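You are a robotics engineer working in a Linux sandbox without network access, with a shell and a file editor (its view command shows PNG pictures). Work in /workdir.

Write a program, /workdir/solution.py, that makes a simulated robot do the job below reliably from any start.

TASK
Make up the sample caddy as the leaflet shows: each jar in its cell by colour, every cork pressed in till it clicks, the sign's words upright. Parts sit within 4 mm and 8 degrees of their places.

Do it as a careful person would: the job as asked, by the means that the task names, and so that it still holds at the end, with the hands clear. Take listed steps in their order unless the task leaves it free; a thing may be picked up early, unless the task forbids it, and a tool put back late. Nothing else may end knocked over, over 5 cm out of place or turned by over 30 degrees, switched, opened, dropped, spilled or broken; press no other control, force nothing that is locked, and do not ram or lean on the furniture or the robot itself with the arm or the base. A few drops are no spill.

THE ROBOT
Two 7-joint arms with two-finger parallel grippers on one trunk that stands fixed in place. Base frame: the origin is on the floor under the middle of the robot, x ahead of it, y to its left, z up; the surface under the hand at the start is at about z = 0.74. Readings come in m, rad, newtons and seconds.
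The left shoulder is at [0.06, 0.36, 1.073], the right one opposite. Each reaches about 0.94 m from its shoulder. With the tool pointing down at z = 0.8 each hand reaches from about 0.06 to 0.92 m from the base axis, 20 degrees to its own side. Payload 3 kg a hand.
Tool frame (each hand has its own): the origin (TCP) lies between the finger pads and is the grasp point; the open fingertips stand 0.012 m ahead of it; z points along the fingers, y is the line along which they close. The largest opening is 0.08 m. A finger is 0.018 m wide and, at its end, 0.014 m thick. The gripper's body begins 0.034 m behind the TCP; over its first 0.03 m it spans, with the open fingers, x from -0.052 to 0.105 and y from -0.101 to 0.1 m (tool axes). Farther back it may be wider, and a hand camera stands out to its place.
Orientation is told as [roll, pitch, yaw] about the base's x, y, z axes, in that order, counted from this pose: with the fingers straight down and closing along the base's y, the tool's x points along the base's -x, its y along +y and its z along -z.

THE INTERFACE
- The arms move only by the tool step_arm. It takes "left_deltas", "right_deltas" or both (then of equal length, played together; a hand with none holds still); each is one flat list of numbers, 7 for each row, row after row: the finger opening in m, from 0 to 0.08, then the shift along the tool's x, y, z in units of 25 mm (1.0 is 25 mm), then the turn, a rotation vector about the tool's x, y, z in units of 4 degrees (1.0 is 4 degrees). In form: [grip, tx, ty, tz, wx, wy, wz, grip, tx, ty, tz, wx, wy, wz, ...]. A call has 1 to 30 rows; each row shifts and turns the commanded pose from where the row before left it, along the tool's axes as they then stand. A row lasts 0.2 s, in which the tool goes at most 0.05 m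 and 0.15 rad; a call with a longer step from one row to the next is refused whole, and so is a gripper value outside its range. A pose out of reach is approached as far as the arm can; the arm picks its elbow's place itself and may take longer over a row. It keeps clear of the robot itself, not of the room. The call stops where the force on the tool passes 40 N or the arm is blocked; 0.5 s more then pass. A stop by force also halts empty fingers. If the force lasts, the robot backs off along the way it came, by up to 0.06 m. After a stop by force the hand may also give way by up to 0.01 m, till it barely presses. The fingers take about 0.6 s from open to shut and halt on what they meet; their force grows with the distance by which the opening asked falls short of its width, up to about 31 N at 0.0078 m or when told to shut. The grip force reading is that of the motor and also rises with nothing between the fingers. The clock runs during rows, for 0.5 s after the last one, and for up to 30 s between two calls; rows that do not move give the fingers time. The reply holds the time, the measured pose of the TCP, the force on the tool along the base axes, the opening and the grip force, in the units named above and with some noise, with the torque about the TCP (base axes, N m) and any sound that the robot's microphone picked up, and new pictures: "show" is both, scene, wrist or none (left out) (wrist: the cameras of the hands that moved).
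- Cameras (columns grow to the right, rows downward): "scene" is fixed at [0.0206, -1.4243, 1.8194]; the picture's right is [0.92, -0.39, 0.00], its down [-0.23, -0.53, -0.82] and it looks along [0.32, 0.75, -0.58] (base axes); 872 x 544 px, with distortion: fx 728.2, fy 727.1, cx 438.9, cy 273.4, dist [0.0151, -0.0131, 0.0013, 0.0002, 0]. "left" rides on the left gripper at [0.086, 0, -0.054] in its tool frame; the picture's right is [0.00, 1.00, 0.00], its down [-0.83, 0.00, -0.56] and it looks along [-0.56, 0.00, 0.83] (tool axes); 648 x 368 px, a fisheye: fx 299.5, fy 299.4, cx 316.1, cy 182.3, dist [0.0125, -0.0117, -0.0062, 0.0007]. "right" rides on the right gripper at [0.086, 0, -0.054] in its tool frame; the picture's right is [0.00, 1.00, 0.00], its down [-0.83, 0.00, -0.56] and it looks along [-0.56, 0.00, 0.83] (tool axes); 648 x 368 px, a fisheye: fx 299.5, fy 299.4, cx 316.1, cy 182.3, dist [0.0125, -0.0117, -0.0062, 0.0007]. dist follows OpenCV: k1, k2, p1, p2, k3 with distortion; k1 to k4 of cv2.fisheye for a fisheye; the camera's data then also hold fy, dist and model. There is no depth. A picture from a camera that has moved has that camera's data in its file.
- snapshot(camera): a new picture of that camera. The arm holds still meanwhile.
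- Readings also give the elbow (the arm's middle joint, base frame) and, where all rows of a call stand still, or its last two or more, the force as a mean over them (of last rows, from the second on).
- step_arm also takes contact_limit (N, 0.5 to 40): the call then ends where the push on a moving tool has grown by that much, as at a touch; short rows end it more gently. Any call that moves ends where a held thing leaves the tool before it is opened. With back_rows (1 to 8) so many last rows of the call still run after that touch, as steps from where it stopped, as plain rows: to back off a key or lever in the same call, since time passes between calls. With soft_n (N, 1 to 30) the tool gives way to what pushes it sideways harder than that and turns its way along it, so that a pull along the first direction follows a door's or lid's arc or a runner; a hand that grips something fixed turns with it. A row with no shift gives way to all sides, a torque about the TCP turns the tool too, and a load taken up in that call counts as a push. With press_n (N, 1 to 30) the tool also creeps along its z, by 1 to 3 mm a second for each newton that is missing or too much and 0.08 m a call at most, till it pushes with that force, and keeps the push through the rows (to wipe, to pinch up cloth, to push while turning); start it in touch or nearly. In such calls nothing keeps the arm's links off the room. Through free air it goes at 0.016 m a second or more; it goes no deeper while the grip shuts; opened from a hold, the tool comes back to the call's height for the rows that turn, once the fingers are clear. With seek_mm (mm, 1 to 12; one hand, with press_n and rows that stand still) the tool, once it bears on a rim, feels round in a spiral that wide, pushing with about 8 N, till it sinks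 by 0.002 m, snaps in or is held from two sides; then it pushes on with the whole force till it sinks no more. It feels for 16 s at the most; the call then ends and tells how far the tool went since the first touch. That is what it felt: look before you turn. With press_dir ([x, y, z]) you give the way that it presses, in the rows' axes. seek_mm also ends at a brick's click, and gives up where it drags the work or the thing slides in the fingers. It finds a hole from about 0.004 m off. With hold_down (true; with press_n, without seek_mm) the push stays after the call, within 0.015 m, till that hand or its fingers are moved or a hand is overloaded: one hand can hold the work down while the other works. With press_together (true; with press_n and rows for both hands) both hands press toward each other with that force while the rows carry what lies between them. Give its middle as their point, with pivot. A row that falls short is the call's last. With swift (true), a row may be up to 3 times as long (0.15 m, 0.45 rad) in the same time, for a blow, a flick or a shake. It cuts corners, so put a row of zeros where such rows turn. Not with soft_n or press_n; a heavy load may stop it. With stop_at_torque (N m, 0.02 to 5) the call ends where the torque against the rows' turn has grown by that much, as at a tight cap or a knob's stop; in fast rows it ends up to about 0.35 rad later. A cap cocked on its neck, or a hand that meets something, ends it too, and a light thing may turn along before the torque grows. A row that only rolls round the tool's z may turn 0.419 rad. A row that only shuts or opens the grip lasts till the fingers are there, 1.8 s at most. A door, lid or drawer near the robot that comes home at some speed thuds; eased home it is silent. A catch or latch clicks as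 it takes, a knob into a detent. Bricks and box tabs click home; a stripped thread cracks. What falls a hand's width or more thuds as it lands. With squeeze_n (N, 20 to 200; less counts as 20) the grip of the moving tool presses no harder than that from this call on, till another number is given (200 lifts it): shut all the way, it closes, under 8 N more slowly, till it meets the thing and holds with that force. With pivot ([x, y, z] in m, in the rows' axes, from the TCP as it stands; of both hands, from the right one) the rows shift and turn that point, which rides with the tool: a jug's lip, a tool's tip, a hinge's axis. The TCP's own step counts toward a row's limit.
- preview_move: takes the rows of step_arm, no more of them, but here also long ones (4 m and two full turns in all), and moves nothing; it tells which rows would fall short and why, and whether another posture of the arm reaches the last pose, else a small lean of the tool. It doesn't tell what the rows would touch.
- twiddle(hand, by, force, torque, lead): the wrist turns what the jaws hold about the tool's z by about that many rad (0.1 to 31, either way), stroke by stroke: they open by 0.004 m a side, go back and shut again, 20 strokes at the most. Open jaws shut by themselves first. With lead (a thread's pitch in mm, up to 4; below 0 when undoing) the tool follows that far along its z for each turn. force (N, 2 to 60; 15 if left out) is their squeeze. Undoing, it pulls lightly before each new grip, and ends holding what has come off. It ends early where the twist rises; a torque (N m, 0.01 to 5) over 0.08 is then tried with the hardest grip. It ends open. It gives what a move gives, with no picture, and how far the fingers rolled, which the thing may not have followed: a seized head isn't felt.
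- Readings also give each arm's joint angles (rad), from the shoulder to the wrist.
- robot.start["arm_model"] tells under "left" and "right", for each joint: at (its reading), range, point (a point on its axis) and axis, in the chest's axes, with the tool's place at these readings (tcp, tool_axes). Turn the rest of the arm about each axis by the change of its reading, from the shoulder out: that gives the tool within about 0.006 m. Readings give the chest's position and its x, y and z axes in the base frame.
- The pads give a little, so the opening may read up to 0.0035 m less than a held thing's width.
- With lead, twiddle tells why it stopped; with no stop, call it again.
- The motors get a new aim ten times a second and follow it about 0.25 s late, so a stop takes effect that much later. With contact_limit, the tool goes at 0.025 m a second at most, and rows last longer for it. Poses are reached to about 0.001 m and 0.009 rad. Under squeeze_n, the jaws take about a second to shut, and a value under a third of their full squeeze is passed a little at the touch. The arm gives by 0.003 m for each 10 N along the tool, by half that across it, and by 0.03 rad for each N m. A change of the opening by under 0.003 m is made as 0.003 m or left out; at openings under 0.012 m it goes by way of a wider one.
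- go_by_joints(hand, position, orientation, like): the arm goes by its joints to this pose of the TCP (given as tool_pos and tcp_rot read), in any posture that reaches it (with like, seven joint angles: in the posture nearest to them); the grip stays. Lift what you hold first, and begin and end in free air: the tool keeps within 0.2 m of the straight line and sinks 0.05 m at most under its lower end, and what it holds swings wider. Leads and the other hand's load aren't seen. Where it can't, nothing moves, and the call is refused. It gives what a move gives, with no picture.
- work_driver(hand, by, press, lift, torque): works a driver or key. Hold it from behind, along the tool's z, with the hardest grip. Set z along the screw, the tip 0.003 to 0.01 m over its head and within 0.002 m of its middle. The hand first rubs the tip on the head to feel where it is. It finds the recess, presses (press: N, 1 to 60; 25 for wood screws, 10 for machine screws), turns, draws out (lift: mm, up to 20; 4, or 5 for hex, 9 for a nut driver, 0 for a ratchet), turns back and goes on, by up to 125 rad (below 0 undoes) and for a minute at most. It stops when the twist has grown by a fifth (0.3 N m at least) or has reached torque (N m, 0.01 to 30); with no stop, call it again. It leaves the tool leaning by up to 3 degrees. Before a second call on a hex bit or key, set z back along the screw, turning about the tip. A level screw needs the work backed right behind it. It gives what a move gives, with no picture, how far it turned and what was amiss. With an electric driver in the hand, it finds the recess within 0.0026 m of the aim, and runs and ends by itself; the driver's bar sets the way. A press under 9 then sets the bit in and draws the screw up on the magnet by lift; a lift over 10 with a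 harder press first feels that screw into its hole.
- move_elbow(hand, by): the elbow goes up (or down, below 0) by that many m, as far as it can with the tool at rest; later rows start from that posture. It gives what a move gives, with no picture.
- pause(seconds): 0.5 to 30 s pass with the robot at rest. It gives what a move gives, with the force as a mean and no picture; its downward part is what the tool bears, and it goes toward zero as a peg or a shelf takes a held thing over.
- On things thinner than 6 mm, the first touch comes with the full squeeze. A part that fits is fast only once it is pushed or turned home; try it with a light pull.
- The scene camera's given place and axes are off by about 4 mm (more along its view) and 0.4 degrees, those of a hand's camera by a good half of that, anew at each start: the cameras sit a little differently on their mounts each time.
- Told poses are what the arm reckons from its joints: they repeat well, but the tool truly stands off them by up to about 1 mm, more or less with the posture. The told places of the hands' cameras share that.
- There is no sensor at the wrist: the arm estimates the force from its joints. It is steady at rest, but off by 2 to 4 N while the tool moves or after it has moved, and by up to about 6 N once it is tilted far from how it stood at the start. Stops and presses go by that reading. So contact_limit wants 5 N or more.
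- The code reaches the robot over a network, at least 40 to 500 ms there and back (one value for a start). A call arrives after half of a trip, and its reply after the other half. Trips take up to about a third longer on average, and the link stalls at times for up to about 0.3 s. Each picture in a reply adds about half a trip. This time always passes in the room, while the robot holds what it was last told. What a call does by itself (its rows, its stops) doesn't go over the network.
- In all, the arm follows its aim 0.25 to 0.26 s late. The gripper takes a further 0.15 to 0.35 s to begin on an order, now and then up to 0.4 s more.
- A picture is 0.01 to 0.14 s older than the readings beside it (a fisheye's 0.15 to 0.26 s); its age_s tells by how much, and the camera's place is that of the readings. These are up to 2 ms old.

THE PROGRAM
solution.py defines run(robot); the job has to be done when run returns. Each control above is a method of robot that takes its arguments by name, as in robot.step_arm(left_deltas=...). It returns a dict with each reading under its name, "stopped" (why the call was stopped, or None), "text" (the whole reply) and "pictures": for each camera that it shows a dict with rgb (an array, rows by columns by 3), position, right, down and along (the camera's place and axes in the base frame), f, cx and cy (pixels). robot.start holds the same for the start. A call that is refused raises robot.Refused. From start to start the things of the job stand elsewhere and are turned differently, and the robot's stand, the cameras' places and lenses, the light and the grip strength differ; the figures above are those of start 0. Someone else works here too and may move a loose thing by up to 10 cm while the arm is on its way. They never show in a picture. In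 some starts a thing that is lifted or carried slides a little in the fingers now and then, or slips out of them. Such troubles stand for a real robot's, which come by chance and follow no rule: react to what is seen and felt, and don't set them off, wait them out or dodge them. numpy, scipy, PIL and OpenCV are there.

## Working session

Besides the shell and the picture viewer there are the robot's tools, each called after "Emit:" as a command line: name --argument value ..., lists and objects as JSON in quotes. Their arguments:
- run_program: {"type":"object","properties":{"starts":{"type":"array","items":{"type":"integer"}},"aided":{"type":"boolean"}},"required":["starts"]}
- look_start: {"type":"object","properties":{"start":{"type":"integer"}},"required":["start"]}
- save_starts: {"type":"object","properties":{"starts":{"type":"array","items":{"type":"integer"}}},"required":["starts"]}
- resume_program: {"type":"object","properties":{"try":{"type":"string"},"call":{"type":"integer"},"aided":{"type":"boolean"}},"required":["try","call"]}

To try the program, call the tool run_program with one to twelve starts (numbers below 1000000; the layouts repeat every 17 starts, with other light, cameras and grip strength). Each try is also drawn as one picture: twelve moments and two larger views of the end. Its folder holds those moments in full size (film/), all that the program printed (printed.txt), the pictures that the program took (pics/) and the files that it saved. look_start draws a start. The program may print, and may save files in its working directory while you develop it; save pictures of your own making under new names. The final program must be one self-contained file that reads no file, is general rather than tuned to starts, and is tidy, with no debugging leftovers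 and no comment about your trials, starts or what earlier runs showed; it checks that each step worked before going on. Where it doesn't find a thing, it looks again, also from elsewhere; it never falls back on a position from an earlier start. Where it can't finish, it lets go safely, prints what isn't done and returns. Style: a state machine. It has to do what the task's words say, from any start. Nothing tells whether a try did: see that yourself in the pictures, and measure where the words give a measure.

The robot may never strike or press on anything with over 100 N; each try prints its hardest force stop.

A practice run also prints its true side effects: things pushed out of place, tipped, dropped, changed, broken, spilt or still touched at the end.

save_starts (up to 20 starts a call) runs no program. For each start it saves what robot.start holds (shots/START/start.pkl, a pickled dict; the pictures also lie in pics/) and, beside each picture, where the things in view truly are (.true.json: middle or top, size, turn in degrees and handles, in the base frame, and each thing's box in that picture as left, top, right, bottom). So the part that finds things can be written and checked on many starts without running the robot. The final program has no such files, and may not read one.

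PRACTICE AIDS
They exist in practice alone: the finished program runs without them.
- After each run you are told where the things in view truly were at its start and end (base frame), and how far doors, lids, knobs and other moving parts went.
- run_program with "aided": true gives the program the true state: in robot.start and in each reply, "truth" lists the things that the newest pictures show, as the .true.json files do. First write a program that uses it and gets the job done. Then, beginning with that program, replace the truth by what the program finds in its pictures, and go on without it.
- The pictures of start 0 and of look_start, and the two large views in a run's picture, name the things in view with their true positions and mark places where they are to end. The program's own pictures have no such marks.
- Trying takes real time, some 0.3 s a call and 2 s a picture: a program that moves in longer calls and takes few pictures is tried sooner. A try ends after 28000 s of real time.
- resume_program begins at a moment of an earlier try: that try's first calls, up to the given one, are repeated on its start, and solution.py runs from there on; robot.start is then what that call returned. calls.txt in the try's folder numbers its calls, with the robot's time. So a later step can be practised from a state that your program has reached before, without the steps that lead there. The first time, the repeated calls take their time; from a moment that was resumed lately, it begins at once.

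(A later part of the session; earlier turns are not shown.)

```bash
cd /workdir; cat src/a_geom.py src/b_shapes.py src/c_parts.py
```

```text
"""Makes up the sample caddy as the leaflet shows it.

The job is a state machine (class Job): survey the table, bring the caddy within reach
of both arms, then put in the dividers, the jars, the corks, the spoon and the sign.
Things are found by laying their known edges over the pictures of the hand cameras.
Poses are 4 x 4 matrices in the base frame; lengths are in m, angles in degrees unless
they belong to a rotation vector or a joint.
"""
import collections
import contextlib
import copy
import enum
import functools
import itertools
import math

import cv2
import numpy as np
from scipy.optimize import minimize
from scipy.spatial.transform import Rotation

cv2.setNumThreads(1)


# ------------------------------------------------------------------ poses

X, Y, Z = np.eye(3)


def unit(vectors):
    vectors = np.asarray(vectors, float)
    return vectors / (np.linalg.norm(vectors, axis=-1, keepdims=True) + 1e-12)


def rotation(vector):
    return cv2.Rodrigues(np.asarray(vector, float))[0]


def rotation_vector(matrix):
    return Rotation.from_matrix(matrix).as_rotvec()


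def frame(position=(0, 0, 0), axes=np.eye(3)):
    pose = np.eye(4)
    pose[:3, :3], pose[:3, 3] = axes, position
    return pose


def shift(x, y, z):
    return frame((x, y, z))


def turn(axis, degrees):
    return frame(axes=rotation(np.asarray(axis) * math.radians(degrees)))


def inverse(pose):
    return frame(-pose[:3, :3].T @ pose[:3, 3], pose[:3, :3].T)


def apply(pose, points):
    return np.asarray(points, float) @ pose[:3, :3].T + pose[:3, 3]


def origin(pose):
    return pose[:3, 3]


def moved(pose, offset):
    return frame(origin(pose) + offset, pose[:3, :3])


def placed(pose, position):
    return frame(position, pose[:3, :3])


def levelled(pose, height):
    """The pose set flat at a height."""
    return shift(*origin(pose)[:2], height) @ turn(Z, heading(pose[:3, 0]))


def swing_between(a, b):
    """The least turn that takes one direction to another."""
    return turn(unit(np.cross(a, b)), angle(a, b))


def heading(vector):
    return math.degrees(math.atan2(vector[1], vector[0]))


def angle(a, b):
    return math.degrees(math.acos(np.clip(unit(a) @ unit(b), -1, 1)))


def wrapped(degrees):
    return (degrees + 180) % 360 - 180


def grid(reach, step):
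    """Offsets that fill a box of the given half sizes."""
    lines = [np.arange(-round(r / step), round(r / step) + 1) * step for r in reach]
    return np.stack(np.meshgrid(*lines, indexing="ij"), -1).reshape(-1, 3)


def tool_pose(position, yaw=0.0, lean=0.0, toward=0.0):
    """The fingers point down, turned by yaw, their tips then swung toward a heading."""
    swing = turn(Z, toward) @ turn(Y, -lean) @ turn(Z, -toward)
    return placed(swing @ turn(Z, yaw) @ turn(Y, 180), position)


# ------------------------------------------------------------------ shapes

def box(xs, ys, zs):
    return np.array([sorted(xs), sorted(ys), sorted(zs)], float).T


def path(*corners):
    return list(zip(corners, corners[1:]))


def rectangle(xs, ys, z):
    (x0, x1), (y0, y1) = xs, ys
    return path((x0, y0, z), (x1, y0, z), (x1, y1, z), (x0, y1, z), (x0, y0, z))


def box_edges(solid):
    """The top rim and the upright edges of a box that stands on something."""
    xs, ys, (bottom, top) = solid.T
    return rectangle(xs, ys, top) + [((x, y, bottom), (x, y, top)) for x in xs for y in ys]


def circle(x, y, z, radius):
    return path(*[(x + radius * math.cos(a), y + radius * math.sin(a), z)
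                  for a in np.linspace(0, 2 * math.pi, 17)])


def along_lines(lines, step):
    """Points spread over straight lines, and the direction of the line at each."""
    points, directions = [np.zeros((0, 3))], [np.zeros((0, 3))]
    for start, end in np.array(lines, float).reshape(-1, 2, 3):
        count = max(1, round(np.linalg.norm(end - start) / step))
        points.append(start + np.outer(np.arange(1, count + 1) / (count + 1), end - start))
        directions.append(np.tile(unit(end - start), (count, 1)))
    return np.vstack(points), np.vstack(directions)


class Blocks:
    """A shape made of boxes, with the straight edges that show in a picture."""

    def __init__(self, boxes, lines=(), step=0.005):
        self.boxes = np.array(boxes)
        self.points, self.directions = along_lines(lines, step)
        low, high = self.boxes[:, 0].min(0), self.boxes[:, 1].max(0)
        self.centre, self.radius = (low + high) / 2, np.linalg.norm(high - low) / 2

    def skin(self):
        wires = sum((box_edges(b) + rectangle(*b.T[:2], b[0, 2]) for b in self.boxes), [])
        return np.vstack([along_lines(wires, 0.012)[0], [start for start, _ in wires]])

    def outline(self, eye):
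        shown = ~self.hides(self.points, eye, -0.0002)
        return self.points[shown], self.directions[shown]

    def hides(self, points, eye, margin):
        rays = (eye - points)[:, None] + 1e-12
        low = (self.boxes[:, 0] - margin - points[:, None]) / rays
        high = (self.boxes[:, 1] + margin - points[:, None]) / rays
        enter, leave = np.minimum(low, high).max(2), np.maximum(low, high).min(2)
        return ((enter < leave) & (leave > 0) & (leave < 1)).any(1)

    def distance(self, points):
        out = np.maximum(self.boxes[:, 0] - points[:, None], points[:, None] - self.boxes[:, 1])
        return (np.linalg.norm(np.maximum(out, 0), axis=2) + np.minimum(out.max(2), 0)).min(1)


class Plate(Blocks):
    """A thin plate that stands on its long edge, along x; it shows its rim, or edge-on both faces."""

    def __init__(self, length, height):
        self.length, self.height = length, height
        super().__init__([box((-length / 2, length / 2), (-0.0015, 0.0015), (0, height))])
        self.centre = np.array([0, 0, height / 2])
        rim = path(*[(x * length / 2, 0, z * height)
                     for x, z in ((-1, 0), (1, 0), (1, 1), (-1, 1), (-1, 0))])
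        self.points, self.directions = along_lines(rim, 0.003)
        self.normals = np.cross(Y, self.directions)
        self.corners = Blocks(self.boxes, [(np.add(corner, 0.001 * Y), np.add(corner, -0.001 * Y))
                                           for corner, _ in rim], 0.0002)

    def outline(self, eye):
        side = 0.0015 * Y * np.sign(eye[1])
        facing = ((eye - self.points) * self.normals).sum(1, keepdims=True) > 0
        points = self.points + np.where(facing, -side, side)
        if abs(eye[1]) > 0.01:
            return points, self.directions
        facing = facing[:, 0]
        corners, across = self.corners.outline(eye)
        return (np.vstack([self.points[facing] + 0.0015 * Y, self.points[facing] - 0.0015 * Y, corners]),
                np.vstack([self.directions[facing]] * 2 + [across]))


class Lathe:
    """A round shape about z, given by its profile and the rings (radius, height) that show."""

    def __init__(self, profile, rings, step=0.003):
        self.radii, self.heights = np.array(profile, float).T
        self.height, self.width = self.heights[-1], 2 * self.radii.max()
        self.centre = np.array([0, 0, self.height / 2])
        self.radius = math.hypot(self.height, self.width) / 2
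        flank, slope = along_lines(path(*[(r, 0, z) for r, z in profile]), step)
        steep = slope[:, 2] > 0.6
        self.flank, self.slope = flank[steep], slope[steep]
        spots = np.array([(r, z, a) for r, z in rings
                          for a in np.arange(0, 2 * math.pi - 1e-6, 2 * math.pi / round(5 * r / step))])
        r, z, a = spots.T
        self.points = np.c_[r * np.cos(a), r * np.sin(a), z]
        self.directions = np.c_[-np.sin(a), np.cos(a), 0 * a]
        self.skin = np.array([start for r, z in profile for start, _ in circle(0, 0, z, r)])

    def outline(self, eye):
        (r, _, z), (dr, _, dz) = self.flank.T, self.slope.T
        cosine = (r + dr / dz * (eye[2] - z)) / (math.hypot(eye[0], eye[1]) + 1e-9)
        r, z, dr, dz, cosine = (np.tile(v[abs(cosine) < 0.9], 2) for v in (r, z, dr, dz, cosine))
        a = math.atan2(eye[1], eye[0]) + np.arccos(cosine) * np.repeat([1, -1], len(r) // 2)
        points = np.vstack([self.points, np.c_[r * np.cos(a), r * np.sin(a), z]])
        directions = np.vstack([self.directions, np.c_[dr * np.cos(a), dr * np.sin(a), dz]])
        shown = ~self.hides(points, eye, -0.0003)
        return points[shown], directions[shown]

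    def hides(self, points, eye, margin):
        rays = unit(eye - points)
        nearest = ((self.centre - points) * rays).sum(1, keepdims=True)
        steps = np.maximum(nearest - self.radius, 0) + self.radius * np.linspace(0.04, 2, 20)
        probes = points[:, None] + steps[..., None] * rays[:, None]
        return (self.distance(probes) < margin).any(1)

    def distance(self, points):
        z = points[..., 2]
        out = np.hypot(points[..., 0], points[..., 1]) - np.interp(z, self.heights, self.radii)
        beyond = np.maximum(-z, z - self.height)
        return np.where((out > 0) & (beyond > 0), np.hypot(out, beyond), np.maximum(out, beyond))


def gap(body, others):
    """The least distance between a (shape, pose) pair and other such pairs, 0.05 m at most."""
    shape, pose = body
    least = 0.05
    for other, other_pose in others:
        relative = inverse(pose) @ other_pose
        if shape.distance(apply(relative, other.centre)[None])[0] < other.radius + least:
            least = min(least, shape.distance(apply(relative, other.skin)).min(),
                        other.distance(apply(inverse(relative), shape.skin)).min())
    return least


# ------------------------------------------------------------------ the things of the job

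TABLE = 0.740
BOARD = 0.748

# The caddy's frame lies on the table under its middle: x toward the spoon, y toward the sign.
CADDY_FLOOR, CADDY_TOP = 0.014, 0.044
CAVITY_X, CAVITY_Y = (-0.088, 0.056), (-0.055, 0.040)
CAVITY_MIDDLE = (-0.016, -0.0075)
CELL_PITCH = 0.049
SLOT_MIDDLE = (-0.016, 0.056)
SPOON_HOLE = (0.080, -0.0075)

# The leaflet's view from above: (column from the spoon's end, row from the sign's side).
CELLS = {"red": (0, 0), "yellow": (1, 0), "green": (2, 0),
         "blue": (0, 1), "orange": (1, 1), "purple": (2, 1)}

LEAFLET_LEAN = 28
TABLE_COLOUR = (60, 81, 66)

# Middle and half width of the hue in degrees, then the ranges of saturation and value.
COLOURS = {
    "red": (1, 12, (0.50, 1), (0.12, 1)),
    "orange": (23, 8, (0.68, 1), (0.25, 1)),
    "yellow": (49, 10, (0.62, 1), (0.20, 1)),
    "green": (118, 22, (0.39, 1), (0.10, 1)),
    "blue": (222, 18, (0.35, 1), (0.12, 1)),
    "purple": (277, 28, (0.22, 1), (0.10, 1)),
    "tan": (34, 12, (0.20, 0.66), (0.25, 1)),
    "wood": (29, 14, (0.28, 0.8), (0.10, 1)),
    "table": (137, 40, (0.13, 0.45), (0.08, 1)),
    "white": (0, 180, (0, 0.2), (0.3, 1)),
    "dark": (0, 180, (0, 0.35), (0, 0.22)),
}


def caddy_shape():
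    xs, ys, up = (-0.098, 0.098), (-0.065, 0.065), (0, CADDY_TOP)
    walls = [box(xs, ys, (0, CADDY_FLOOR))]
    walls += [box(xs, pair, up) for pair in zip(ys, CAVITY_Y)]
    walls += [box(pair, ys, up) for pair in zip(xs, CAVITY_X)]
    (x, y), half = SLOT_MIDDLE, np.array([-1, 1])
    lines = rectangle(xs, ys, CADDY_TOP) + rectangle(CAVITY_X, CAVITY_Y, CADDY_TOP)
    lines += rectangle(x + 0.0655 * half, y + 0.0019 * half, CADDY_TOP)
    lines += rectangle(CAVITY_X, CAVITY_Y, CADDY_FLOOR) + circle(*SPOON_HOLE, CADDY_TOP, 0.0055)
    return Blocks(walls, lines)


def rack_shape():
    """The rack's frame lies on its board under the sign, with the axes of the plates."""
    rails = [box((-0.083, 0.083), (y - 0.009, y + 0.009), (0, height))
             for y, height in ((0, 0.025), (-0.045, 0.012), (-0.09, 0.012), (-0.135, 0.012))]
    solids = rails + [box((0.133, 0.167), (-0.067, -0.033), (0, 0.025))]
    board = box((-0.10, 0.20), (-0.30, 0.02), (TABLE - BOARD, 0))
    return Blocks(solids + [board], sum(map(box_edges, solids + [board]), []), 0.008)


def leaflet_shape():
    """The sheet's rim, its printed border and the easel's foot; the frame leans with it, at its lower left corner."""
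    lines = [((0, y, 0), apply(turn(Y, -LEAFLET_LEAN), (0.12, y, 0))) for y in (0, -0.42)]
    for inset in (0, 0.01):
        lines += path((0, -inset, 0.3), (0, -inset, inset), (0, inset - 0.42, inset), (0, inset - 0.42, 0.3))
    return Blocks([box((0, 0.25), (-0.42, 0), (0, 0.42))], lines, 0.008)


@functools.lru_cache(maxsize=None)
def hand_shape(opening_mm):
    """The fingers, the gripper's body, its camera and the wrist, in the tool frame."""
    solids = [box((-0.034, 0.034), (-0.103, 0.103), (-0.11, -0.034)),
              box((0.034, 0.105), (-0.02, 0.02), (-0.08, -0.036)),
              box((-0.052, 0.052), (-0.052, 0.052), (-0.26, -0.055))]
    for side in (-1, 1):
        for across, zs in (((0, 0.0145), (-0.007, 0.012)), ((0.004, 0.023), (-0.014, -0.003)),
                           ((0.010, 0.036), (-0.034, -0.011))):
            solids.append(box((-0.009, 0.009), side * (np.add(across, opening_mm / 2000)), zs))
    return Blocks(solids)


CADDY = caddy_shape()
RACK = rack_shape()
JAR_BOARD = Blocks([RACK.boxes[-1]], box_edges(RACK.boxes[-1]), 0.008)
LEAFLET = leaflet_shape()
LONG_DIVIDER = Plate(0.151, 0.040)
SHORT_DIVIDER = Plate(0.102, 0.040)
SIGN = Plate(0.130, 0.115)
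JAR = Lathe([(0.0198, 0), (0.0213, 0.002), (0.0213, 0.0405), (0.0155, 0.0465), (0.0155, 0.060)],
            [(0.0208, 0.0005), (0.0155, 0.060), (0.0123, 0.060)])
CORK = Lathe([(0.0112, 0), (0.012, 0.009), (0.016, 0.0091), (0.016, 0.0215), (0.0147, 0.023)],
             [(0.0112, 0), (0.0158, 0.0091), (0.0155, 0.0225)], 0.0025)
SPOON = Lathe([(0.002, 0), (0.005, 0.004), (0.005, 0.075), (0.012, 0.085), (0.012, 0.099), (0.003, 0.109)],
              [(0.003, 0.001)])
ON_JAR = shift(0, 0, 0.051)
FINGERTIPS = 0.012
PLATE_WIDTHS = (0.001, 0.005)

# The leans from upright at which round things come to rest.
TILTS = {JAR: (0, 20, 90), CORK: (0, 20, 62, 92, 180)}

# How near to its seat the hand takes a part at most, and how near shows that the part has gone in.
DEPTHS = {LONG_DIVIDER: (0.0, 0.010), SHORT_DIVIDER: (0.016, 0.019), JAR: (-0.001, 0.012),
          CORK: (0.0, 0.0055), SPOON: (-0.002, 0.005), SIGN: (-0.002, 0.005)}
```

```bash
cd /workdir; cat src/d_vision.py src/e_find.py
```

```text
# ------------------------------------------------------------------ seeing

PIXEL = 0.001


def sample(image, pixels, method=cv2.INTER_LINEAR):
    """An image's values at pixels given as an array of rows by columns by two."""
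    return cv2.remap(image, np.ascontiguousarray(pixels, np.float32), None, method)


def white_balance(picture):
    """The gains that give the table top, which fills much of the picture, its known colour."""
    pixels = cv2.blur(np.asarray(picture["rgb"], np.float32), (5, 5))[::4, ::4].reshape(-1, 3)
    casts = np.log(pixels[(pixels[:, 1] > 25) & (pixels[:, 1] < 170)] / TABLE_COLOUR + 0.01)
    casts -= casts[:, 1:2]
    cast = np.zeros(3)
    for reach in (0.18, 0.12, 0.08, 0.06):
        alike = np.linalg.norm(casts - cast, axis=1) < reach
        cast = np.median(casts[alike], axis=0) if alike.sum() > 100 else cast
    return np.exp(-cast).astype(np.float32)


class View:
    """One picture of a hand camera. `blockers` are the (shape, pose) pairs of the hands and their loads."""

    def __init__(self, picture, mount, gains, blockers):
        self.picture, self.rgb, self.gains = picture, np.asarray(picture["rgb"]), gains
        axes = Rotation.from_matrix(np.array([picture[k] for k in ("right", "down", "along")]).T)
        self.told = frame(picture["position"], axes.as_matrix())
        self.camera = self.told @ mount
        self.focal = np.array([picture["f"], picture["fy"]])
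        self.middle = np.array([picture["cx"], picture["cy"]])
        self.distortion = picture["dist"]
        self.blockers = blockers

    @property
    def eye(self):
        return origin(self.camera)

    def shrunk(self, point):
        """The picture with pixels that span a millimetre at a point, in which rounded edges look crisp."""
        scale = min(1.0, np.linalg.norm(point - self.eye) / (PIXEL * self.focal[0]))
        (f, fy), (cx, cy) = self.focal * scale, (self.middle + 0.5) * scale - 0.5
        rgb = cv2.resize(self.rgb, None, fx=scale, fy=scale, interpolation=cv2.INTER_AREA)
        return View(dict(self.picture, rgb=rgb, f=f, fy=fy, cx=cx, cy=cy),
                    inverse(self.told) @ self.camera, self.gains, self.blockers)

    def project(self, points):
        local = (points - self.eye) @ self.camera[:3, :3]
        out = np.hypot(local[..., 0], local[..., 1]) + 1e-12
        off_axis = np.minimum(np.arctan2(out, local[..., 2]), 1.3)
        bent = off_axis * np.polyval([*self.distortion[::-1], 1], off_axis ** 2)
        return local[..., :2] * (bent / out)[..., None] * self.focal + self.middle

    def linearised(self, points):
        """The pixels of points, and how they move with a shift (point, base axis, pixel axis)."""
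        pixels = self.project(points[:, None] + np.vstack([np.zeros(3), 1e-4 * np.eye(3)]))
        return pixels[:, 0], (pixels[:, 1:] - pixels[:, :1]) / 1e-4

    def shows(self, points, others=(), own=None):
        """Which points lie in the lens's circle with no hand or other thing before them."""
        half = np.array(self.rgb.shape[1::-1]) / 2
        off = self.project(points) - half
        shown = (abs(off) < half - 4).all(1) & (np.linalg.norm(off, axis=1) < 0.93 * half[0])
        blockers = [(shape, pose) for shape, pose in self.blockers if shape is not own]
        for things, margin in ((blockers, 0.002), (others, 0.0)):
            for shape, pose in things:
                if shown.any():
                    back = inverse(pose)
                    shown[shown] = ~shape.hides(apply(back, points[shown]), apply(back, self.eye), margin)
        return shown

    def edges_of(self, shape, pose, others=()):
        """The shape's visible edge points, with pixels, pixel shifts and normals in the picture."""
        points, directions = shape.outline(apply(inverse(pose), self.eye))
        points, directions = apply(pose, points), directions @ pose[:3, :3].T
        shown = self.shows(points, others, shape)
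        pixels, shifts = self.linearised(points[shown])
        along = unit(np.einsum("pa,pab->pb", directions[shown], shifts))
        return points[shown], pixels, shifts, np.c_[-along[:, 1], along[:, 0]]

    def smooth(self):
        return cv2.GaussianBlur(self.rgb * self.gains, (0, 0), 0.7)

    def edge_field(self):
        """Cosine and sine of twice the gradient's direction, fading where the picture is flat."""
        light = np.log(self.smooth + 25)
        dx, dy = (cv2.Sobel(light, -1, *order, scale=1 / 8) for order in ((1, 0), (0, 1)))
        tensor = np.dstack([(dx * dx).sum(2), (dy * dy).sum(2), (dx * dy).sum(2)])
        xx, yy, xy = cv2.split(cv2.GaussianBlur(tensor, (0, 0), 0.7))
        return np.dstack([xx - yy, 2 * xy]) / (xx + yy + 0.018 ** 2)[..., None]

    def has_colour(self, points, colour):
        middle, width, saturation, value = COLOURS[colour]
        found = sample(self.smooth, self.project(points)) / 255
        h, s, v = cv2.split(cv2.cvtColor(found, cv2.COLOR_RGB2HSV))
        return ((abs(wrapped(h - middle)) <= width) & (s >= saturation[0]) & (s <= saturation[1])
                & (v >= value[0]) & (v <= value[1]))

    def edge_strength(self, points):
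        strength = cv2.GaussianBlur(np.linalg.norm(self.edge_field, axis=2), (0, 0), 2)
        return sample(strength, self.project(points))

    def nearest_edges(self, pixels, normals, reach):
        """How far along its normal the picture's edge lies from each pixel, and its contrast."""
        steps = np.arange(-reach - 1.5, reach + 1.6, 0.25)
        profile = sample(self.smooth, pixels[:, None] + normals[:, None] * steps[:, None], cv2.INTER_CUBIC)
        contrast = np.linalg.norm(profile[:, 6:] - profile[:, :-6], axis=2)
        before, here, after = contrast[:, :-2], contrast[:, 1:-1], contrast[:, 2:]
        steps = steps[4:-4]
        merit = np.sqrt(here) * np.exp(-0.5 * (steps / reach) ** 2) * (here >= before) * (here > after)
        pick = np.arange(len(pixels)), merit.argmax(1)
        bend = np.minimum(before[pick] - 2 * here[pick] + after[pick], -1e-6)
        return steps[pick[1]] + 0.125 * (before[pick] - after[pick]) / bend, here[pick] * (merit[pick] > 0)


def match(shape, pose, views, offsets=np.zeros((1, 3)), others=()):
    """How well the pictures show the shape's edges, from 0 to 1, for each offset of the pose."""
    total, count = np.zeros(len(offsets)), 0
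    for view in views:
        _, pixels, shifts, normals = view.edges_of(shape, pose, others)
        if len(pixels):
            spots = pixels + (offsets @ shifts.transpose(1, 0, 2).reshape(3, -1)).reshape(len(offsets), -1, 2)
            wanted = np.c_[normals[:, 0] ** 2 - normals[:, 1] ** 2, 2 * normals.prod(1)]
            total += sample(view.edge_field, spots).reshape(len(offsets), -1) @ wanted.ravel()
            count += len(pixels)
    return total / (count + 10)


def search(shape, poses, views, offsets, others=()):
    """The best (match, pose) among the poses, each tried at all the offsets."""
    best = -1.0, poses[0]
    for pose in poses:
        scores = match(shape, pose, views, offsets, others)
        if scores.max() > best[0]:
            best = scores.max(), moved(pose, offsets[scores.argmax()])
    return best


def edge_equations(shape, pose, view, others, reach):
    """Points, pixel misses and the misses' gradients, weighted against stray edges."""
    points, pixels, shifts, normals = view.edges_of(shape, pose, others)
    if not len(points):
        return points, np.zeros(0), points
    miss, contrast = view.nearest_edges(pixels, normals, reach)
    weight = np.clip(contrast / 25 - 0.15, 0, 1) / np.sqrt(1 + (miss / (0.3 * reach)) ** 2) / reach
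    return points, miss * weight, np.einsum("pab,pb->pa", shifts, normals) * weight[:, None]


def turned(shape, pose, axis, degrees):
    middle = frame(apply(pose, shape.centre))
    return middle @ turn(axis, degrees) @ inverse(middle) @ pose


def twisted(pose, about, twist):
    """The pose after a shift and a turn that are given in the frame `about`."""
    return about @ frame(twist[:3], rotation(twist[3:])) @ inverse(about) @ pose


def twist_rows(points, gradients, about):
    axes = about[:3, :3]
    return np.hstack([gradients @ axes, np.cross(points - origin(about), gradients) @ axes])


def fit(shape, pose, views, freedom, axes=np.eye(3), others=(), reaches=(4, 3, 2, 2, 1.5, 1.5)):
    """Lays the shape's edges on those of the pictures.

    `freedom` tells how far the shape may shift along and turn about `axes`.
    """
    spread = np.r_[freedom[:3], np.radians(freedom[3:])]
    start, gone = pose, np.zeros(6)
    about = frame(apply(pose, shape.centre), axes)
    for reach in reaches:
        points, misses, gradients = (np.concatenate(part) for part in zip(
            *(edge_equations(shape, pose, view, others, reach) for view in views)))
        rows = twist_rows(points, gradients, about) * spread
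        gone += np.linalg.solve(rows.T @ rows + np.eye(6), rows.T @ misses - gone)
        pose = twisted(start, about, gone * spread)
    return pose


def fit_mount(shape, pose, views):
    """How a camera sits off its told place, from its pictures of one shape that lies flat."""
    spread = np.r_[0.004, 0.004, 0, 0, 0, 0.05, [0.003] * 3, [0.005] * 3]
    start, about, gone = pose, frame(origin(pose)), np.zeros(12)
    for view in views:
        view.camera = view.told
    poses = [turned(shape, pose, Z, degrees) for degrees in (-1, 0, 1)]
    offsets = [origin(search(shape, poses, [view], grid([0.009] * 3, 0.001))[1]) - origin(pose) for view in views]
    rows = np.vstack([np.c_[X, Y, -view.told[:3, :3]] for view in views])
    shifts = [0, 1, 6, 7, 8]
    gone[shifts] = np.linalg.lstsq(rows, np.concatenate(offsets), rcond=None)[0] / spread[shifts]
    for reach in (6, 4, 3, 2, 2, 1.5, 1.5, 1.5):
        pose = twisted(start, about, (gone * spread)[:6])
        mount = twisted(np.eye(4), np.eye(4), (gone * spread)[6:])
        rows, misses = [], []
        for view in views:
            view.camera = view.told @ mount
            points, miss, gradients = edge_equations(shape, pose, view, (), reach)
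            rows.append(np.hstack([twist_rows(points, gradients, about),
                                   -twist_rows(points, gradients, view.camera)]) * spread)
            misses.append(miss)
        rows = np.vstack(rows)
        gone += np.linalg.solve(rows.T @ rows + np.eye(12), rows.T @ np.concatenate(misses) - gone)
    return mount, pose


def ground_map(views, measure, height, area):
    """Spots 5 mm apart over an area (x0, x1, y0, y1), and a measure's mean over the pictures."""
    xs, ys = np.arange(*area[:2], 0.005), np.arange(*area[2:], 0.005)
    spots = np.stack(np.meshgrid(xs, ys, [height], indexing="ij"), -1)[:, :, 0]
    votes, weights = np.zeros(spots.shape[:2]), np.zeros(spots.shape[:2])
    for view in views:
        steepness = unit(view.eye - spots)[..., 2]
        weight = steepness ** 4 * (steepness > 0.55)
        weight[weight > 0] *= view.shows(spots[weight > 0])
        votes += weight * measure(view, spots)
        weights += weight
    return spots, votes / (weights + 0.01)


def colour_map(views, colour, height, area):
    return ground_map(views, lambda view, spots: view.has_colour(spots, colour), height, area)


def peaks(spots, share, size, count, least):
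    """The spots about which a patch of that size is richest, the best first."""
    share = cv2.GaussianBlur(share, (0, 0), size / 0.015)
    found = []
    while len(found) < count and share.max() > least:
        found.append(spots.reshape(-1, 3)[share.argmax()])
        share[np.linalg.norm(spots - found[-1], axis=2) < size] = 0
    return found


def best_views(views, point, count=3):
    """The pictures that show a point from nearest by."""
    around = point + grid((0.02, 0.02, 0), 0.02)
    merit = [view.shows(around).mean() / np.linalg.norm(view.eye - point) ** 2 for view in views]
    return [views[i] for i in np.argsort(merit)[::-1][:count] if merit[i] >= 0.3 * max(merit)]


# ------------------------------------------------------------------ finding things

FLAT = np.array([0.004, 0.004, 0, 0, 0, 3])
ROUND_MATCH = 0.48


def best(findings):
    """The best of some (match, pose) pairs."""
    return max(findings, key=lambda each: each[0], default=(0.0, None))


def centred(shape, pose, spot):
    """The pose, shifted level so that the shape's middle comes over the spot."""
    return moved(pose, (spot - apply(pose, shape.centre)) * (1, 1, 0))


def settle(shape, pose, views, reach, turns=(0,), others=(), freedom=FLAT):
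    """Looks for a shape that rests near a pose; gives (match, pose)."""
    poses = [turned(shape, pose, Z, degrees) for degrees in turns]
    offsets = grid((reach, reach, 0), np.clip(reach / 8, 0.001, 0.003))
    pose = fit(shape, search(shape, poses, views, offsets, others)[1], views, freedom, others=others)
    return match(shape, pose, views, others=others)[0], pose


def scan(shape, pose, views):
    """Looks for a flat-lying shape that has been pushed away from a pose."""
    offsets = grid((0.03, 0.03, 0), 0.003)
    rough = best(search(shape, [moved(turned(shape, pose, Z, degrees), tile) for degrees in range(-30, 31, 5)],
                        views, offsets) for tile in grid((0.12, 0.12, 0), 0.06) if np.linalg.norm(tile) < 0.15)
    return settle(shape, rough[1], views, 0.004, (-2, 0, 2))


def find_caddy(views, area):
    """The caddy is looked for about dark patches amid wood, which could be its floor."""
    spots, dark = colour_map(views, "dark", TABLE + CADDY_FLOOR, area)
    wood = cv2.GaussianBlur(colour_map(views, "wood", TABLE + CADDY_TOP, area)[1], (0, 0), 8)
    bare = colour_map(views, "table", TABLE + CADDY_FLOOR, area)[1]
    found = (0.0, None)
    for spot in peaks(spots, dark * wood * (1 - 0.7 * bare), 0.06, 6, 0.005):
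        near = best_views(views, spot)
        poses = [shift(*spot[:2], TABLE) @ turn(Z, yaw) @ shift(*np.negative(CAVITY_MIDDLE), 0)
                 for yaw in range(0, 360, 5)]
        rough = search(CADDY, poses, near, grid((0.036, 0.036, 0), 0.003))[1]
        found = best([found, settle(CADDY, rough, near, 0.004, (-2, 0, 2))])
        if found[0] > 0.6:
            break
    return found


def find_boards(views, area):
    """The rack and the jars' board, each as (match, pose), from the large tan patches."""
    boards = []
    for spot in peaks(*colour_map(views, "tan", BOARD, area), 0.25, 2, 0.3):
        near = best_views(views, spot)
        facing = centred(JAR_BOARD, shift(*spot) @ turn(Z, -90), spot)
        score, pose = settle(JAR_BOARD, facing, near, 0.054, range(-30, 31, 3))
        boards.append((settle(RACK, pose, near, 0.006, (-1, 0, 1)), (score, pose)))
    boards.sort(key=lambda each: each[1][0] - each[0][0])
    return best(rack for rack, _ in boards[:1]), best(board for _, board in boards[1:])


def find_table(views):
    """The part of the table that the job is on, as (x0, x1, y0, y1)."""
    spots, bare = colour_map(views, "table", TABLE, (0.30, 0.80, -0.75, 0.85))
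    ys = spots[0, bare.mean(0) > 0.3, 1]
    return (0.24, 1.0, ys[0], ys[-1]) if len(ys) > 100 else None


def room_shape(area):
    """What the hands must keep off: the table and what stands at its ends."""
    right, left = area[2:]
    return Blocks([box((0.2, 1.3), (right, left), (0.6, TABLE)),
                   box((-0.6, 1.3), (left, left + 0.3), (0, 1.8)),
                   box((0.2, 1.3), (right - 0.5, right), (0.6, 0.86))])


def find_leaflet(views, area, behind, others):
    """The leaflet leans back on its easel; its foot is the white band beyond x = behind."""
    spots, white = colour_map(views, "white", TABLE + 0.004, (behind, behind + 0.06, area[2] + 0.1, area[3] - 0.1))
    band = (white > 0.5).sum(0) >= 2
    band &= np.convolve(band, np.ones(16))[:len(band)] > 10
    if band.sum() < 12:
        return 0.0, None
    foot = np.median(spots[(white > 0.5).argmax(0)[band], 0, 0])
    corner = shift(foot, spots[0, band, 1].max(), TABLE)
    return settle(LEAFLET, corner @ turn(Y, LEAFLET_LEAN), views, 0.024, others=others)


def resting_poses(shape, tilt, ground=TABLE):
    """The ways in which a round thing may rest at a tilt."""
    poses = [turn(Z, yaw) @ turn(Y, tilt) for yaw in range(0, 360, 360 if tilt % 180 == 0 else 45 if tilt < 45 else 20)]
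    return [moved(pose, Z * (ground - apply(pose, shape.skin)[:, 2].min())) for pose in poses]


def find_round(shape, spot, views, reach, others=(), grounds=(TABLE, BOARD)):
    """Looks for a jar or a cork about a spot, however it rests; leaning is taken as less likely."""
    small, offsets = [view.shrunk(spot) for view in views], grid((reach, reach, 0), 0.002)
    found = []
    for tilt, ground in itertools.product(TILTS[shape], grounds):
        rough = [search(shape, [centred(shape, pose, spot)], small, offsets, others)
                 for pose in resting_poses(shape, tilt, ground)]
        freedom = np.array([0.003, 0.003, 0.001] + [3 if tilt % 180 else 0.3] * 2 + [8])
        for _, pose in sorted(rough, key=lambda each: -each[0])[:2]:
            pose = fit(shape, pose, small, freedom, others=others, reaches=(3, 2, 1.5))
            pose = search(shape, [pose], views, grid([0.001] * 3, 0.0005), others)[1]
            pose = fit(shape, pose, views, freedom, others=others, reaches=(3, 2, 1.5))
            found.append((match(shape, pose, views, others=others)[0] - 0.08 * (tilt == 20), pose))
    return best(found)


def find_jar(colour, views, area, others=()):
    """A jar is looked for about the patches of its colour."""
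    found = (0.0, None)
    for spot in peaks(*colour_map(views, colour, TABLE + 0.035, area), 0.05, 6, 0.12):
        near = best_views(views, spot)
        score, pose = find_round(JAR, spot, near, 0.016, others)
        if colour_share(JAR, pose, near, colour) > 0.3:
            found = best([found, (score, pose)])
        if found[0] > 0.55:
            break
    return found


def colour_share(shape, pose, views, colour):
    """How much of a round thing's core has the colour in the pictures."""
    core = apply(pose, shape.centre + grid((shape.width / 3, shape.width / 3, shape.height / 2.5), 0.005))
    seen = np.concatenate([view.has_colour(core[None], colour)[0, view.shows(core)] for view in views])
    return seen.sum() / (len(seen) + 1)


def find_corks(views, area, others=()):
    """Corks are looked for wherever the pictures are tan and not plain; the best come first."""
    height = TABLE + 0.017
    spots, tan = colour_map(views, "tan", height, area)
    busy = ground_map(views, View.edge_strength, height, area)[1]
    likely = (cv2.blur(tan, (3, 3)) > 0.5) & (cv2.blur(busy, (7, 7)) > 0.12)
    for shape, pose in others:
        likely[likely] = shape.distance(apply(inverse(pose), spots[likely] + 0.002 * Z)) > 0.008
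    offsets = np.vstack([grid((0.02, 0.02, 0), 0.0025) + Z * lift for lift in (0, 0.008)])
    poses = resting_poses(CORK, 0) + resting_poses(CORK, 90)[::2]
    rough = []
    for row, column in np.unique(np.argwhere(likely) // 8, axis=0):
        spot = spots[0, 0] + np.array([8 * row + 3.5, 8 * column + 3.5, 0]) * 0.005
        rough.append(search(CORK, [centred(CORK, pose, spot) for pose in poses], best_views(views, spot), offsets, others))
    corks = []
    for score, pose in distinct(rough)[:12]:
        spot = apply(pose, CORK.centre)
        near = best_views(views, spot)
        score, pose = find_round(CORK, spot, near, 0.008, others)
        if colour_share(CORK, pose, near, "tan") > 0.5 and gap((CORK, pose), others) > -0.005:
            corks.append((score, pose))
    return distinct(corks)


def distinct(corks):
    """Of (match, pose) pairs that overlap only the best is kept."""
    kept = []
    for score, pose in sorted(corks, key=lambda each: -each[0]):
        if all(np.linalg.norm(apply(pose, CORK.centre) - apply(other, CORK.centre)) > 0.028 for _, other in kept):
            kept.append((score, pose))
    return kept
```

```bash
cd /workdir; cat src/f_arm.py src/g_plan.py
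```

```text
# ------------------------------------------------------------------ the robot

SWIVELS = (0, 0.3, -0.3, 0.6, -0.6)


class Trouble(Exception):
    """A step did not work out."""


class Thing:
    """Something on the table; `sure` is false while it has to be looked for."""

    def __init__(self, name, shape, pose=None):
        self.name, self.shape, self.pose = name, shape, pose
        self.sure = pose is not None

    @property
    def body(self):
        return self.shape, self.pose

    @property
    def centre(self):
        return apply(self.pose, self.shape.centre)

    def seen_at(self, pose):
        self.pose, self.sure = pose, True

    def missed(self, why):
        self.sure = False
        return Trouble(f"the {self.name} {why}")


class Chain:
    """An arm's joints, as the robot describes them. The third joint's angle is called the swivel."""

    # Balls that cover the forearm: how far each lies from the elbow toward the wrist, and their radii.
    SHARES, RADII = np.array([0, 0.5, 1]), np.array([0.13, 0.105, 0.09])

    def __init__(self, model, chest):
        self.points, self.axes = apply(chest, model["point"]), unit(model["axis"]) @ chest[:3, :3].T
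        self.rest, (self.low, self.high) = np.array(model["at"]), np.transpose(model["range"])
        self.tool = chest @ frame(model["tcp"], np.transpose(model["tool_axes"]))

    def forward(self, joints):
        """The tool's pose, and a point and a direction for each joint's axis."""
        pose, points, axes = np.eye(4), [], []
        for point, axis, change in zip(self.points, self.axes, joints - self.rest):
            points.append(apply(pose, point))
            axes.append(pose[:3, :3] @ axis)
            swing = rotation(axis * change)
            pose = pose @ frame(point - swing @ point, swing)
        return pose @ self.tool, np.array(points), np.array(axes)

    def solve(self, target, joints, swivel=None, rounds=8):
        """The joints that reach a pose by the least change, with a given swivel if any."""
        for _ in range(rounds):
            pose, points, axes = self.forward(joints)
            miss = np.r_[origin(target) - origin(pose), rotation_vector(target[:3, :3] @ pose[:3, :3].T)]
            slopes = np.hstack([np.cross(axes, origin(pose) - points), axes]).T
            if swivel is not None:
                slopes, miss = np.vstack([slopes, np.eye(7)[2]]), np.r_[miss, swivel - joints[2]]
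            if abs(miss).max() < 0.001:
                break
            change = slopes.T @ np.linalg.solve(slopes @ slopes.T + 1e-4 * np.eye(len(miss)), miss)
            joints = joints + change / max(1, abs(change).max() / 0.4)
        return joints

    def track(self, way, joints, swivel=None):
        return [joints := self.solve(pose, joints, swivel, 3) for pose in way]

    def strain(self, way, postures, obstacles):
        """Zero while the arm gets to each pose with its forearm free and its joints at ease; 1 is too much."""
        poses, points, _ = map(np.array, zip(*map(self.forward, postures)))
        postures = np.array(postures)
        balls = (points[:, 3:4] + self.SHARES[:, None] * (points[:, 4:5] - points[:, 3:4])).reshape(-1, 3)
        overlap = max((self.RADII - shape.distance(apply(inverse(pose), balls)).reshape(-1, 3)).max()
                      for shape, pose in obstacles)
        spare = np.minimum(postures - self.low, self.high - postures).min()
        miss = np.linalg.norm(poses[:, :3, 3] - np.array(way)[:, :3, 3], axis=1).max()
        return (max(0, overlap / 0.02) + np.clip(1 - spare / 0.15, 0, 3) / 3 + max(0, miss / 0.015 - 0.2)
                + np.clip(abs(postures[:, 2]).max() - 0.7, 0, 0.5))


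class Rig:
    """Both arms, the robot's latest reply, and whether a click has been heard."""

    def __init__(self, robot):
        self.robot, self.reply = robot, robot.start
        self.left, self.right = Arm(self, "left"), Arm(self, "right")
        self.arms = (self.left, self.right)
        self.clicked = False

    def other(self, arm):
        return self.left if arm is self.right else self.right

    def call(self, control, ways, **options):
        """Makes one call that takes arms along their ways, and takes note of what came of it."""
        try:
            self.reply = control(**options)
        except self.robot.Refused as refusal:
            raise Trouble(str(refusal)) from refusal
        self.clicked |= any(sound in self.reply["text"].partition("heard:")[2] for sound in ("snap", "click"))
        for arm, way in ways.items():
            arm.follow(way, pressing="press_n" in options)
        for arm in self.arms:
            arm.check_load()

    def play(self, ways, look=False, **options):
        """Takes arms through their lists of poses, a row for each; gives the new views, if any."""
        count = max(map(len, ways.values())) + look
        ways = {arm: way + way[-1:] * (count - len(way)) for arm, way in ways.items()}
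        for first in range(0, count, 30):
            parts = {arm: way[first:first + 30] for arm, way in ways.items()}
            rows = {f"{arm.side}_deltas": arm.rows(part) for arm, part in parts.items()}
            if look and first + 30 >= count:
                options["show"] = "wrist"
            self.call(self.robot.step_arm, parts, **rows, **options)
            if self.reply["stopped"]:
                break
        return [self.view(arm) for arm in ways if "show" in options]

    def view(self, arm):
        loads = [each.load.body for each in self.arms if each.load]
        return View(self.reply["pictures"][arm.side], arm.mount, arm.gains, [each.hand for each in self.arms] + loads)

    def travel(self, routes, look=False, step=0.04):
        """Moves arms through free air, each by way of its own list of poses."""
        views = self.play({arm: arm.way([arm.aim] + route, step) for arm, route in routes.items()}, look)
        if self.reply["stopped"]:
            raise Trouble(self.reply["stopped"])
        for arm, route in routes.items():
            if np.linalg.norm(origin(arm.pose) - origin(route[-1])) > 0.025:
                raise Trouble(f"the {arm.side} hand fell short of its aim")
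        return views


class Arm:
    """One arm: its readings, the pose it was last told (`aim`), and what it holds.

    `hold` is the load's pose in the tool frame.
    """

    def __init__(self, rig, side):
        self.rig, self.side = rig, side
        self.outward = 1 if side == "left" else -1
        chest = frame(rig.reply["chest position"], np.transpose(rig.reply["chest axes"]))
        self.chain = Chain(rig.reply["arm_model"][side], chest)
        self.shoulder = self.chain.points[0]
        self.aim, self.opening = self.pose, 0.08
        self.mount, self.gains = np.eye(4), white_balance(rig.reply["pictures"][side])
        self.load, self.hold, self.held_width = None, None, None
        self.first_view = View(rig.reply["pictures"][side], self.mount, self.gains, [])
        self.camera_in_tool = inverse(self.pose) @ self.first_view.told

    @property
    def pose(self):
        axes = Rotation.from_euler("xyz", self.rig.reply[f"{self.side}_tcp_rot"]).as_matrix()
        return frame(self.rig.reply[f"{self.side}_tool_pos"], axes) @ turn(Y, 180)

    @property
    def joints(self):
        return np.array(self.rig.reply[f"{self.side}_joint angles"])

    @property
    def width(self):
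        return self.rig.reply[f"{self.side}_gripper_width"]

    @property
    def hand(self):
        return hand_shape(round(1000 * self.width)), self.pose

    def bodies(self, pose, opening=None):
        """The hand and its load as they would be with the tool at a pose."""
        hand = hand_shape(round(1000 * (self.width if opening is None else opening))), pose
        return [hand] + ([(self.load.shape, pose @ self.hold)] if self.load else [])

    def imagined_view(self, pose, blockers):
        view = copy.copy(self.first_view)
        view.camera, view.blockers = pose @ self.camera_in_tool, self.bodies(pose) + blockers
        return view

    # ---- reach

    def attitude(self, pose):
        """The tool's swing from straight down and its yaw (rad), the yaw as the wrist can turn to it."""
        swing = swing_between(-Z, pose[:3, 2])[:3, :3]
        middle = heading(swing.T @ self.wrist(pose)[1]) - 45 * self.outward
        return np.r_[rotation_vector(swing)[:2], math.radians(middle + self.wrist_turn(pose))]

    def wrist(self, pose):
        """The wrist's place from the shoulder, and the way from it to the tool's axis."""
        along = pose[:3, 2]
        flange = origin(pose) - 0.207 * along - self.shoulder
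        out = unit(flange - along * (flange @ along))
        return flange - 0.088 * out, out

    def stretch(self, pose):
        """How far the wrist is from the shoulder; the straight arm spans 0.72 m."""
        return np.linalg.norm(self.wrist(pose)[0])

    def wrist_turn(self, pose):
        """About how far the last joint stands from the middle of its range."""
        return wrapped(heading(-self.wrist(pose)[1] @ pose[:3, :3]) + 45 * self.outward)

    def reaches(self, *poses):
        """A quick test of reach; `fits` is the thorough one."""
        return all(0.26 < self.stretch(pose) < 0.716 and abs(self.wrist_turn(pose)) < 152 for pose in poses)

    def fits(self, pose, obstacles):
        way = self.way([self.chain.tool, pose], 0.1, 0.3)
        postures = (self.chain.track(way + [pose], self.chain.rest, swivel)[-1:] for swivel in (None, *SWIVELS))
        return any(self.chain.strain([pose], posture, obstacles) < 0.05 for posture in postures)

    def strain(self, route, obstacles, swivel=None):
        """The strain along a route, if the arm takes the given swivel at its first pose."""
        way = self.way(route)
        joints = self.chain.solve(route[0], self.chain.solve(route[0], self.joints), swivel)
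        return self.chain.strain(way, self.chain.track(way, joints), obstacles)

    def effort(self, pose):
        return np.linalg.norm(self.attitude(pose) - self.attitude(self.aim))

    # ---- moves

    def way(self, route, step=0.04, swing=0.125):
        """A pose for each row, straight from the first pose of the route through the others."""
        poses = []
        for start, end in zip(route, route[1:]):
            before, after = (np.r_[origin(pose), self.attitude(pose)] for pose in (start, end))
            change = after - before
            count = math.ceil(max(np.linalg.norm(change[:3]) / step, np.linalg.norm(change[3:]) / swing, 0.1))
            for x, y, z, swing_x, swing_y, yaw in np.linspace(before, after, count + 1)[1:]:
                poses.append(frame((x, y, z), rotation((swing_x, swing_y, 0)) @ rotation(Z * yaw)) @ turn(Y, 180))
        return poses

    def rows(self, way):
        steps = [inverse(before) @ after for before, after in zip([self.aim] + way, way)]
        return [float(value) for step in steps for value in
                (self.opening, *origin(step) / 0.025, *np.degrees(rotation_vector(step[:3, :3])) / 4)]

    def follow(self, way, pressing):
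        """Brings the aim up to date after a call. A press shifts it unseen, which shows in the next free move."""
        reply, pose = self.rig.reply, self.pose
        if "commanded pose is now the measured" in reply["text"]:
            self.aim = pose
        elif reply["stopped"]:
            spots = [placed(end, origin(start) + share * (origin(end) - origin(start)))
                     for start, end in zip([self.aim] + way, way) for share in np.linspace(0, 1, 21)]
            self.aim = min(spots, key=lambda spot: np.linalg.norm(origin(spot) - origin(pose))
                           + 0.1 * np.linalg.norm(spot[:3, :3] - pose[:3, :3]))
        else:
            self.aim = way[-1]
        if not pressing and np.linalg.norm(reply[f"{self.side}_ft_force"]) < 6:
            if np.linalg.norm(origin(pose) - origin(self.aim)) > 0.0018:
                self.aim = placed(self.aim, origin(pose))
            if np.linalg.norm(rotation_vector(pose[:3, :3].T @ self.aim[:3, :3])) > 0.012:
                self.aim = placed(pose, origin(self.aim))

    def go(self, *route, look=False, step=0.04):
        return self.rig.travel({self: list(route)}, look, step)

    def creep(self, target, limit=9, step=0.01):
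        """Goes slowly to a pose and tells whether it got there without a touch."""
        self.rig.play({self: self.way([self.aim, target], step)}, contact_limit=limit)
        return not self.rig.reply["stopped"]

    def steer(self, target):
        """Moves by the measured miss, which is finer than aiming at the target itself."""
        swing = target[:3, :3] @ self.pose[:3, :3].T
        if np.linalg.norm(rotation_vector(swing)) < 0.004:
            swing = np.eye(3)
        self.go(frame(origin(self.aim) + origin(target) - origin(self.pose), swing @ self.aim[:3, :3]))

    def press(self, force, rows=2, **options):
        """Presses straight down."""
        down = [float(value) for value in self.aim[:3, :3].T @ -Z]
        self.rig.play({self: [self.aim] * rows}, press_n=force, press_dir=down, **options)

    def swivel_to(self, swivel):
        """Swings the elbow round, in steps so small that the tool stays where it is."""
        aim, start = self.aim, self.joints[2]
        orientation = Rotation.from_matrix((aim @ turn(Y, 180))[:3, :3]).as_euler("xyz")
        for value in np.linspace(start, swivel, math.ceil(abs(swivel - start) / 0.45) + 1)[1:]:
            like = self.chain.solve(aim, self.joints, value)
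            self.rig.call(self.rig.robot.go_by_joints, {self: [aim]}, hand=self.side, position=origin(aim).tolist(),
                          orientation=orientation.tolist(), like=like.tolist())

    # ---- the fingers

    def jaws(self, opening):
        self.opening = opening
        self.rig.play({self: [self.aim]})

    def take(self, thing, hold):
        self.load, self.hold, self.held_width = thing, hold, self.width
        thing.seen_at(self.pose @ hold)

    def check_load(self):
        if self.load:
            self.load.pose = self.pose @ self.hold
            if self.width < 0.4 * self.held_width:
                lost, self.load = self.load, None
                raise lost.missed("has slipped out of the fingers")

    def release(self, opening):
        self.load = None
        self.jaws(opening)


# ------------------------------------------------------------------ planning

# The ways to sweep the table: the near and the far x, the height, the yaw and the lean.
SWEEPS = ((0.48, 0.70, 1.0, 0, 12), (0.44, 0.66, 1.03, 0, 25), (0.52, 0.72, 1.0, 35, 12), (0.52, 0.72, 1.0, -35, 12))
STANDING_TILTS = (0, 5, 10, 15, 20, 24)


def face_grip(point, flip, tilt=0):
    """A tool pose in a thing's frame that closes along its y; tilt above 0 lifts the camera."""
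    return frame(point) @ turn(Z, flip) @ turn(Y, 180 + tilt)


def sign_grip(outward):
    """Each hand takes its own end of the sign's top edge and leans away from the other."""
    return face_grip((-0.03 * outward, 0, SIGN.height - 0.008), 90 - 90 * outward, -30)


def spun_like(pose, model):
    """A round thing's pose, turned about its own axis so that it lies as much like the model as it can."""
    return placed(swing_between(model[:3, 2], pose[:3, 2]) @ model, origin(pose))


def backed(pose, distance=0.06):
    return pose @ shift(0, 0, -distance)


def looking_at(point, yaw, distance, steep=27):
    """A tool pose whose camera has the point in its free middle, `steep` degrees off the vertical."""
    pose = tool_pose(point, yaw, steep - 27, yaw)
    return pose @ turn(Y, -27) @ shift(0, 0, -distance) @ turn(Y, 27) @ shift(-0.086, 0, 0.054)


def lowest(bodies):
    return min(apply(pose, shape.skin)[:, 2].min() for shape, pose in bodies)


def centred_hold(shape, hold):
    """Where a thing comes to lie once the pads have closed on it from both sides."""
    grip_point = apply(inverse(hold), np.zeros(3))
    if shape not in (JAR, CORK):
        anchor, now = grip_point * (1, 0, 1), hold[:3, 1]
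        wanted = Y * np.sign(now[1])
    elif by_its_ends(inverse(hold)):
        anchor, now = shape.centre, hold[:3, 2]
        wanted = Y * np.sign(now[1])
    else:
        anchor, now = grip_point * Z, hold[:3, 2]
        wanted = now * (1, 0, 1)
    about = frame(apply(hold, anchor))
    hold = about @ swing_between(now, wanted) @ inverse(about) @ hold
    return moved(hold, -Y * apply(hold, anchor)[1])


def round_grips(shape, pose):
    """Tool poses, in its own frame, that take a jar or a cork; the plainest first."""
    lean, top_side = angle(pose[:3, 2], Z), heading(pose[2, :3])
    if lean < 40:
        return [face_grip((0, 0, shape.height - 0.0015 - 0.00006 * abs(tilt)), spin, tilt)
                for tilt in (0, 10, -10, 20, -20, 30, 40, 47, 52) for spin in range(0, 360, 10)]
    if lean > 140:
        return [face_grip(shape.centre, spin, 180 + tilt) for tilt in (45, 35, 20) for spin in range(0, 360, 15)]
    waist, backs = ((0, 0, 0.030), (-0.002, 0.002)) if shape is JAR else ((0, 0, 0.016), (0.002, 0.005))
    across = [face_grip(waist, roll, lean - slant) @ turn(Z, flip) for roll in (0, 15, -15, 30, -30)
              for slant in (45, 35, 25, 50, 10, 0, -15, -30, -45) for flip in (0, 180)]
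    by_ends = [face_grip(shape.centre, roll, 90) @ turn(Z, flip)
               for roll in (0, 15, -15, 30, -30, 45, -45) for flip in (90, -90)]
    return [backed(turn(Z, top_side) @ grip, back) for grip in across + by_ends for back in backs]


def by_its_ends(grip):
    return abs(grip[2, 1]) > 0.7


def bent_grip(grip, changes):
    """A grip on a round thing after three turns and two shifts, each from -1 to 1 of what the pads forgive."""
    slack = 20 if by_its_ends(grip) else 9
    return grip @ frame(axes=rotation(np.radians(changes[:3] * (slack, 12, slack)))) @ shift(
        0.004 * changes[3], 0, -0.004 * changes[4])


def setting_pose(shape, hold, tilt):
    """The tool's pose that rests a round load at a tilt on the origin, with the least lean of the hand."""
    axis = (turn(Y, 180) @ hold)[:3, 2]
    tool = turn(unit(np.cross(axis, Z)), angle(axis, Z) - tilt) @ turn(Y, 180)
    return moved(tool, -apply(tool @ hold, shape.centre) * (1, 1, 0) - Z * lowest([(shape, tool @ hold)]))


def can_stand(shape, grip):
    """Whether a grip lets the hand set a round thing down so nearly upright that it falls on its foot."""
    tool = setting_pose(shape, inverse(grip), STANDING_TILTS[-1])
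    return lowest([(hand_shape(50), tool)]) > 0.004


def width_in(shape, grip):
    """The opening that just goes round a thing."""
    return 2 * abs(apply(inverse(grip), shape.skin)[:, 1]).max()


def free_spots(views, area, half_sizes, wanted):
    """Spots of bare table with that much room about them, the nearest to the wanted one first."""
    spots, bare = colour_map(views, "table", TABLE + 0.008, area)
    window = np.ones([2 * round(size / 0.005) + 1 for size in half_sizes], np.uint8)
    solid = cv2.medianBlur((bare > 0.5).astype(np.uint8), 3)
    free = spots[cv2.erode(solid, window, borderValue=0) > 0] * (1, 1, 0) + TABLE * Z
    return free[np.argsort(np.linalg.norm(free[:, :2] - wanted, axis=1))]
```

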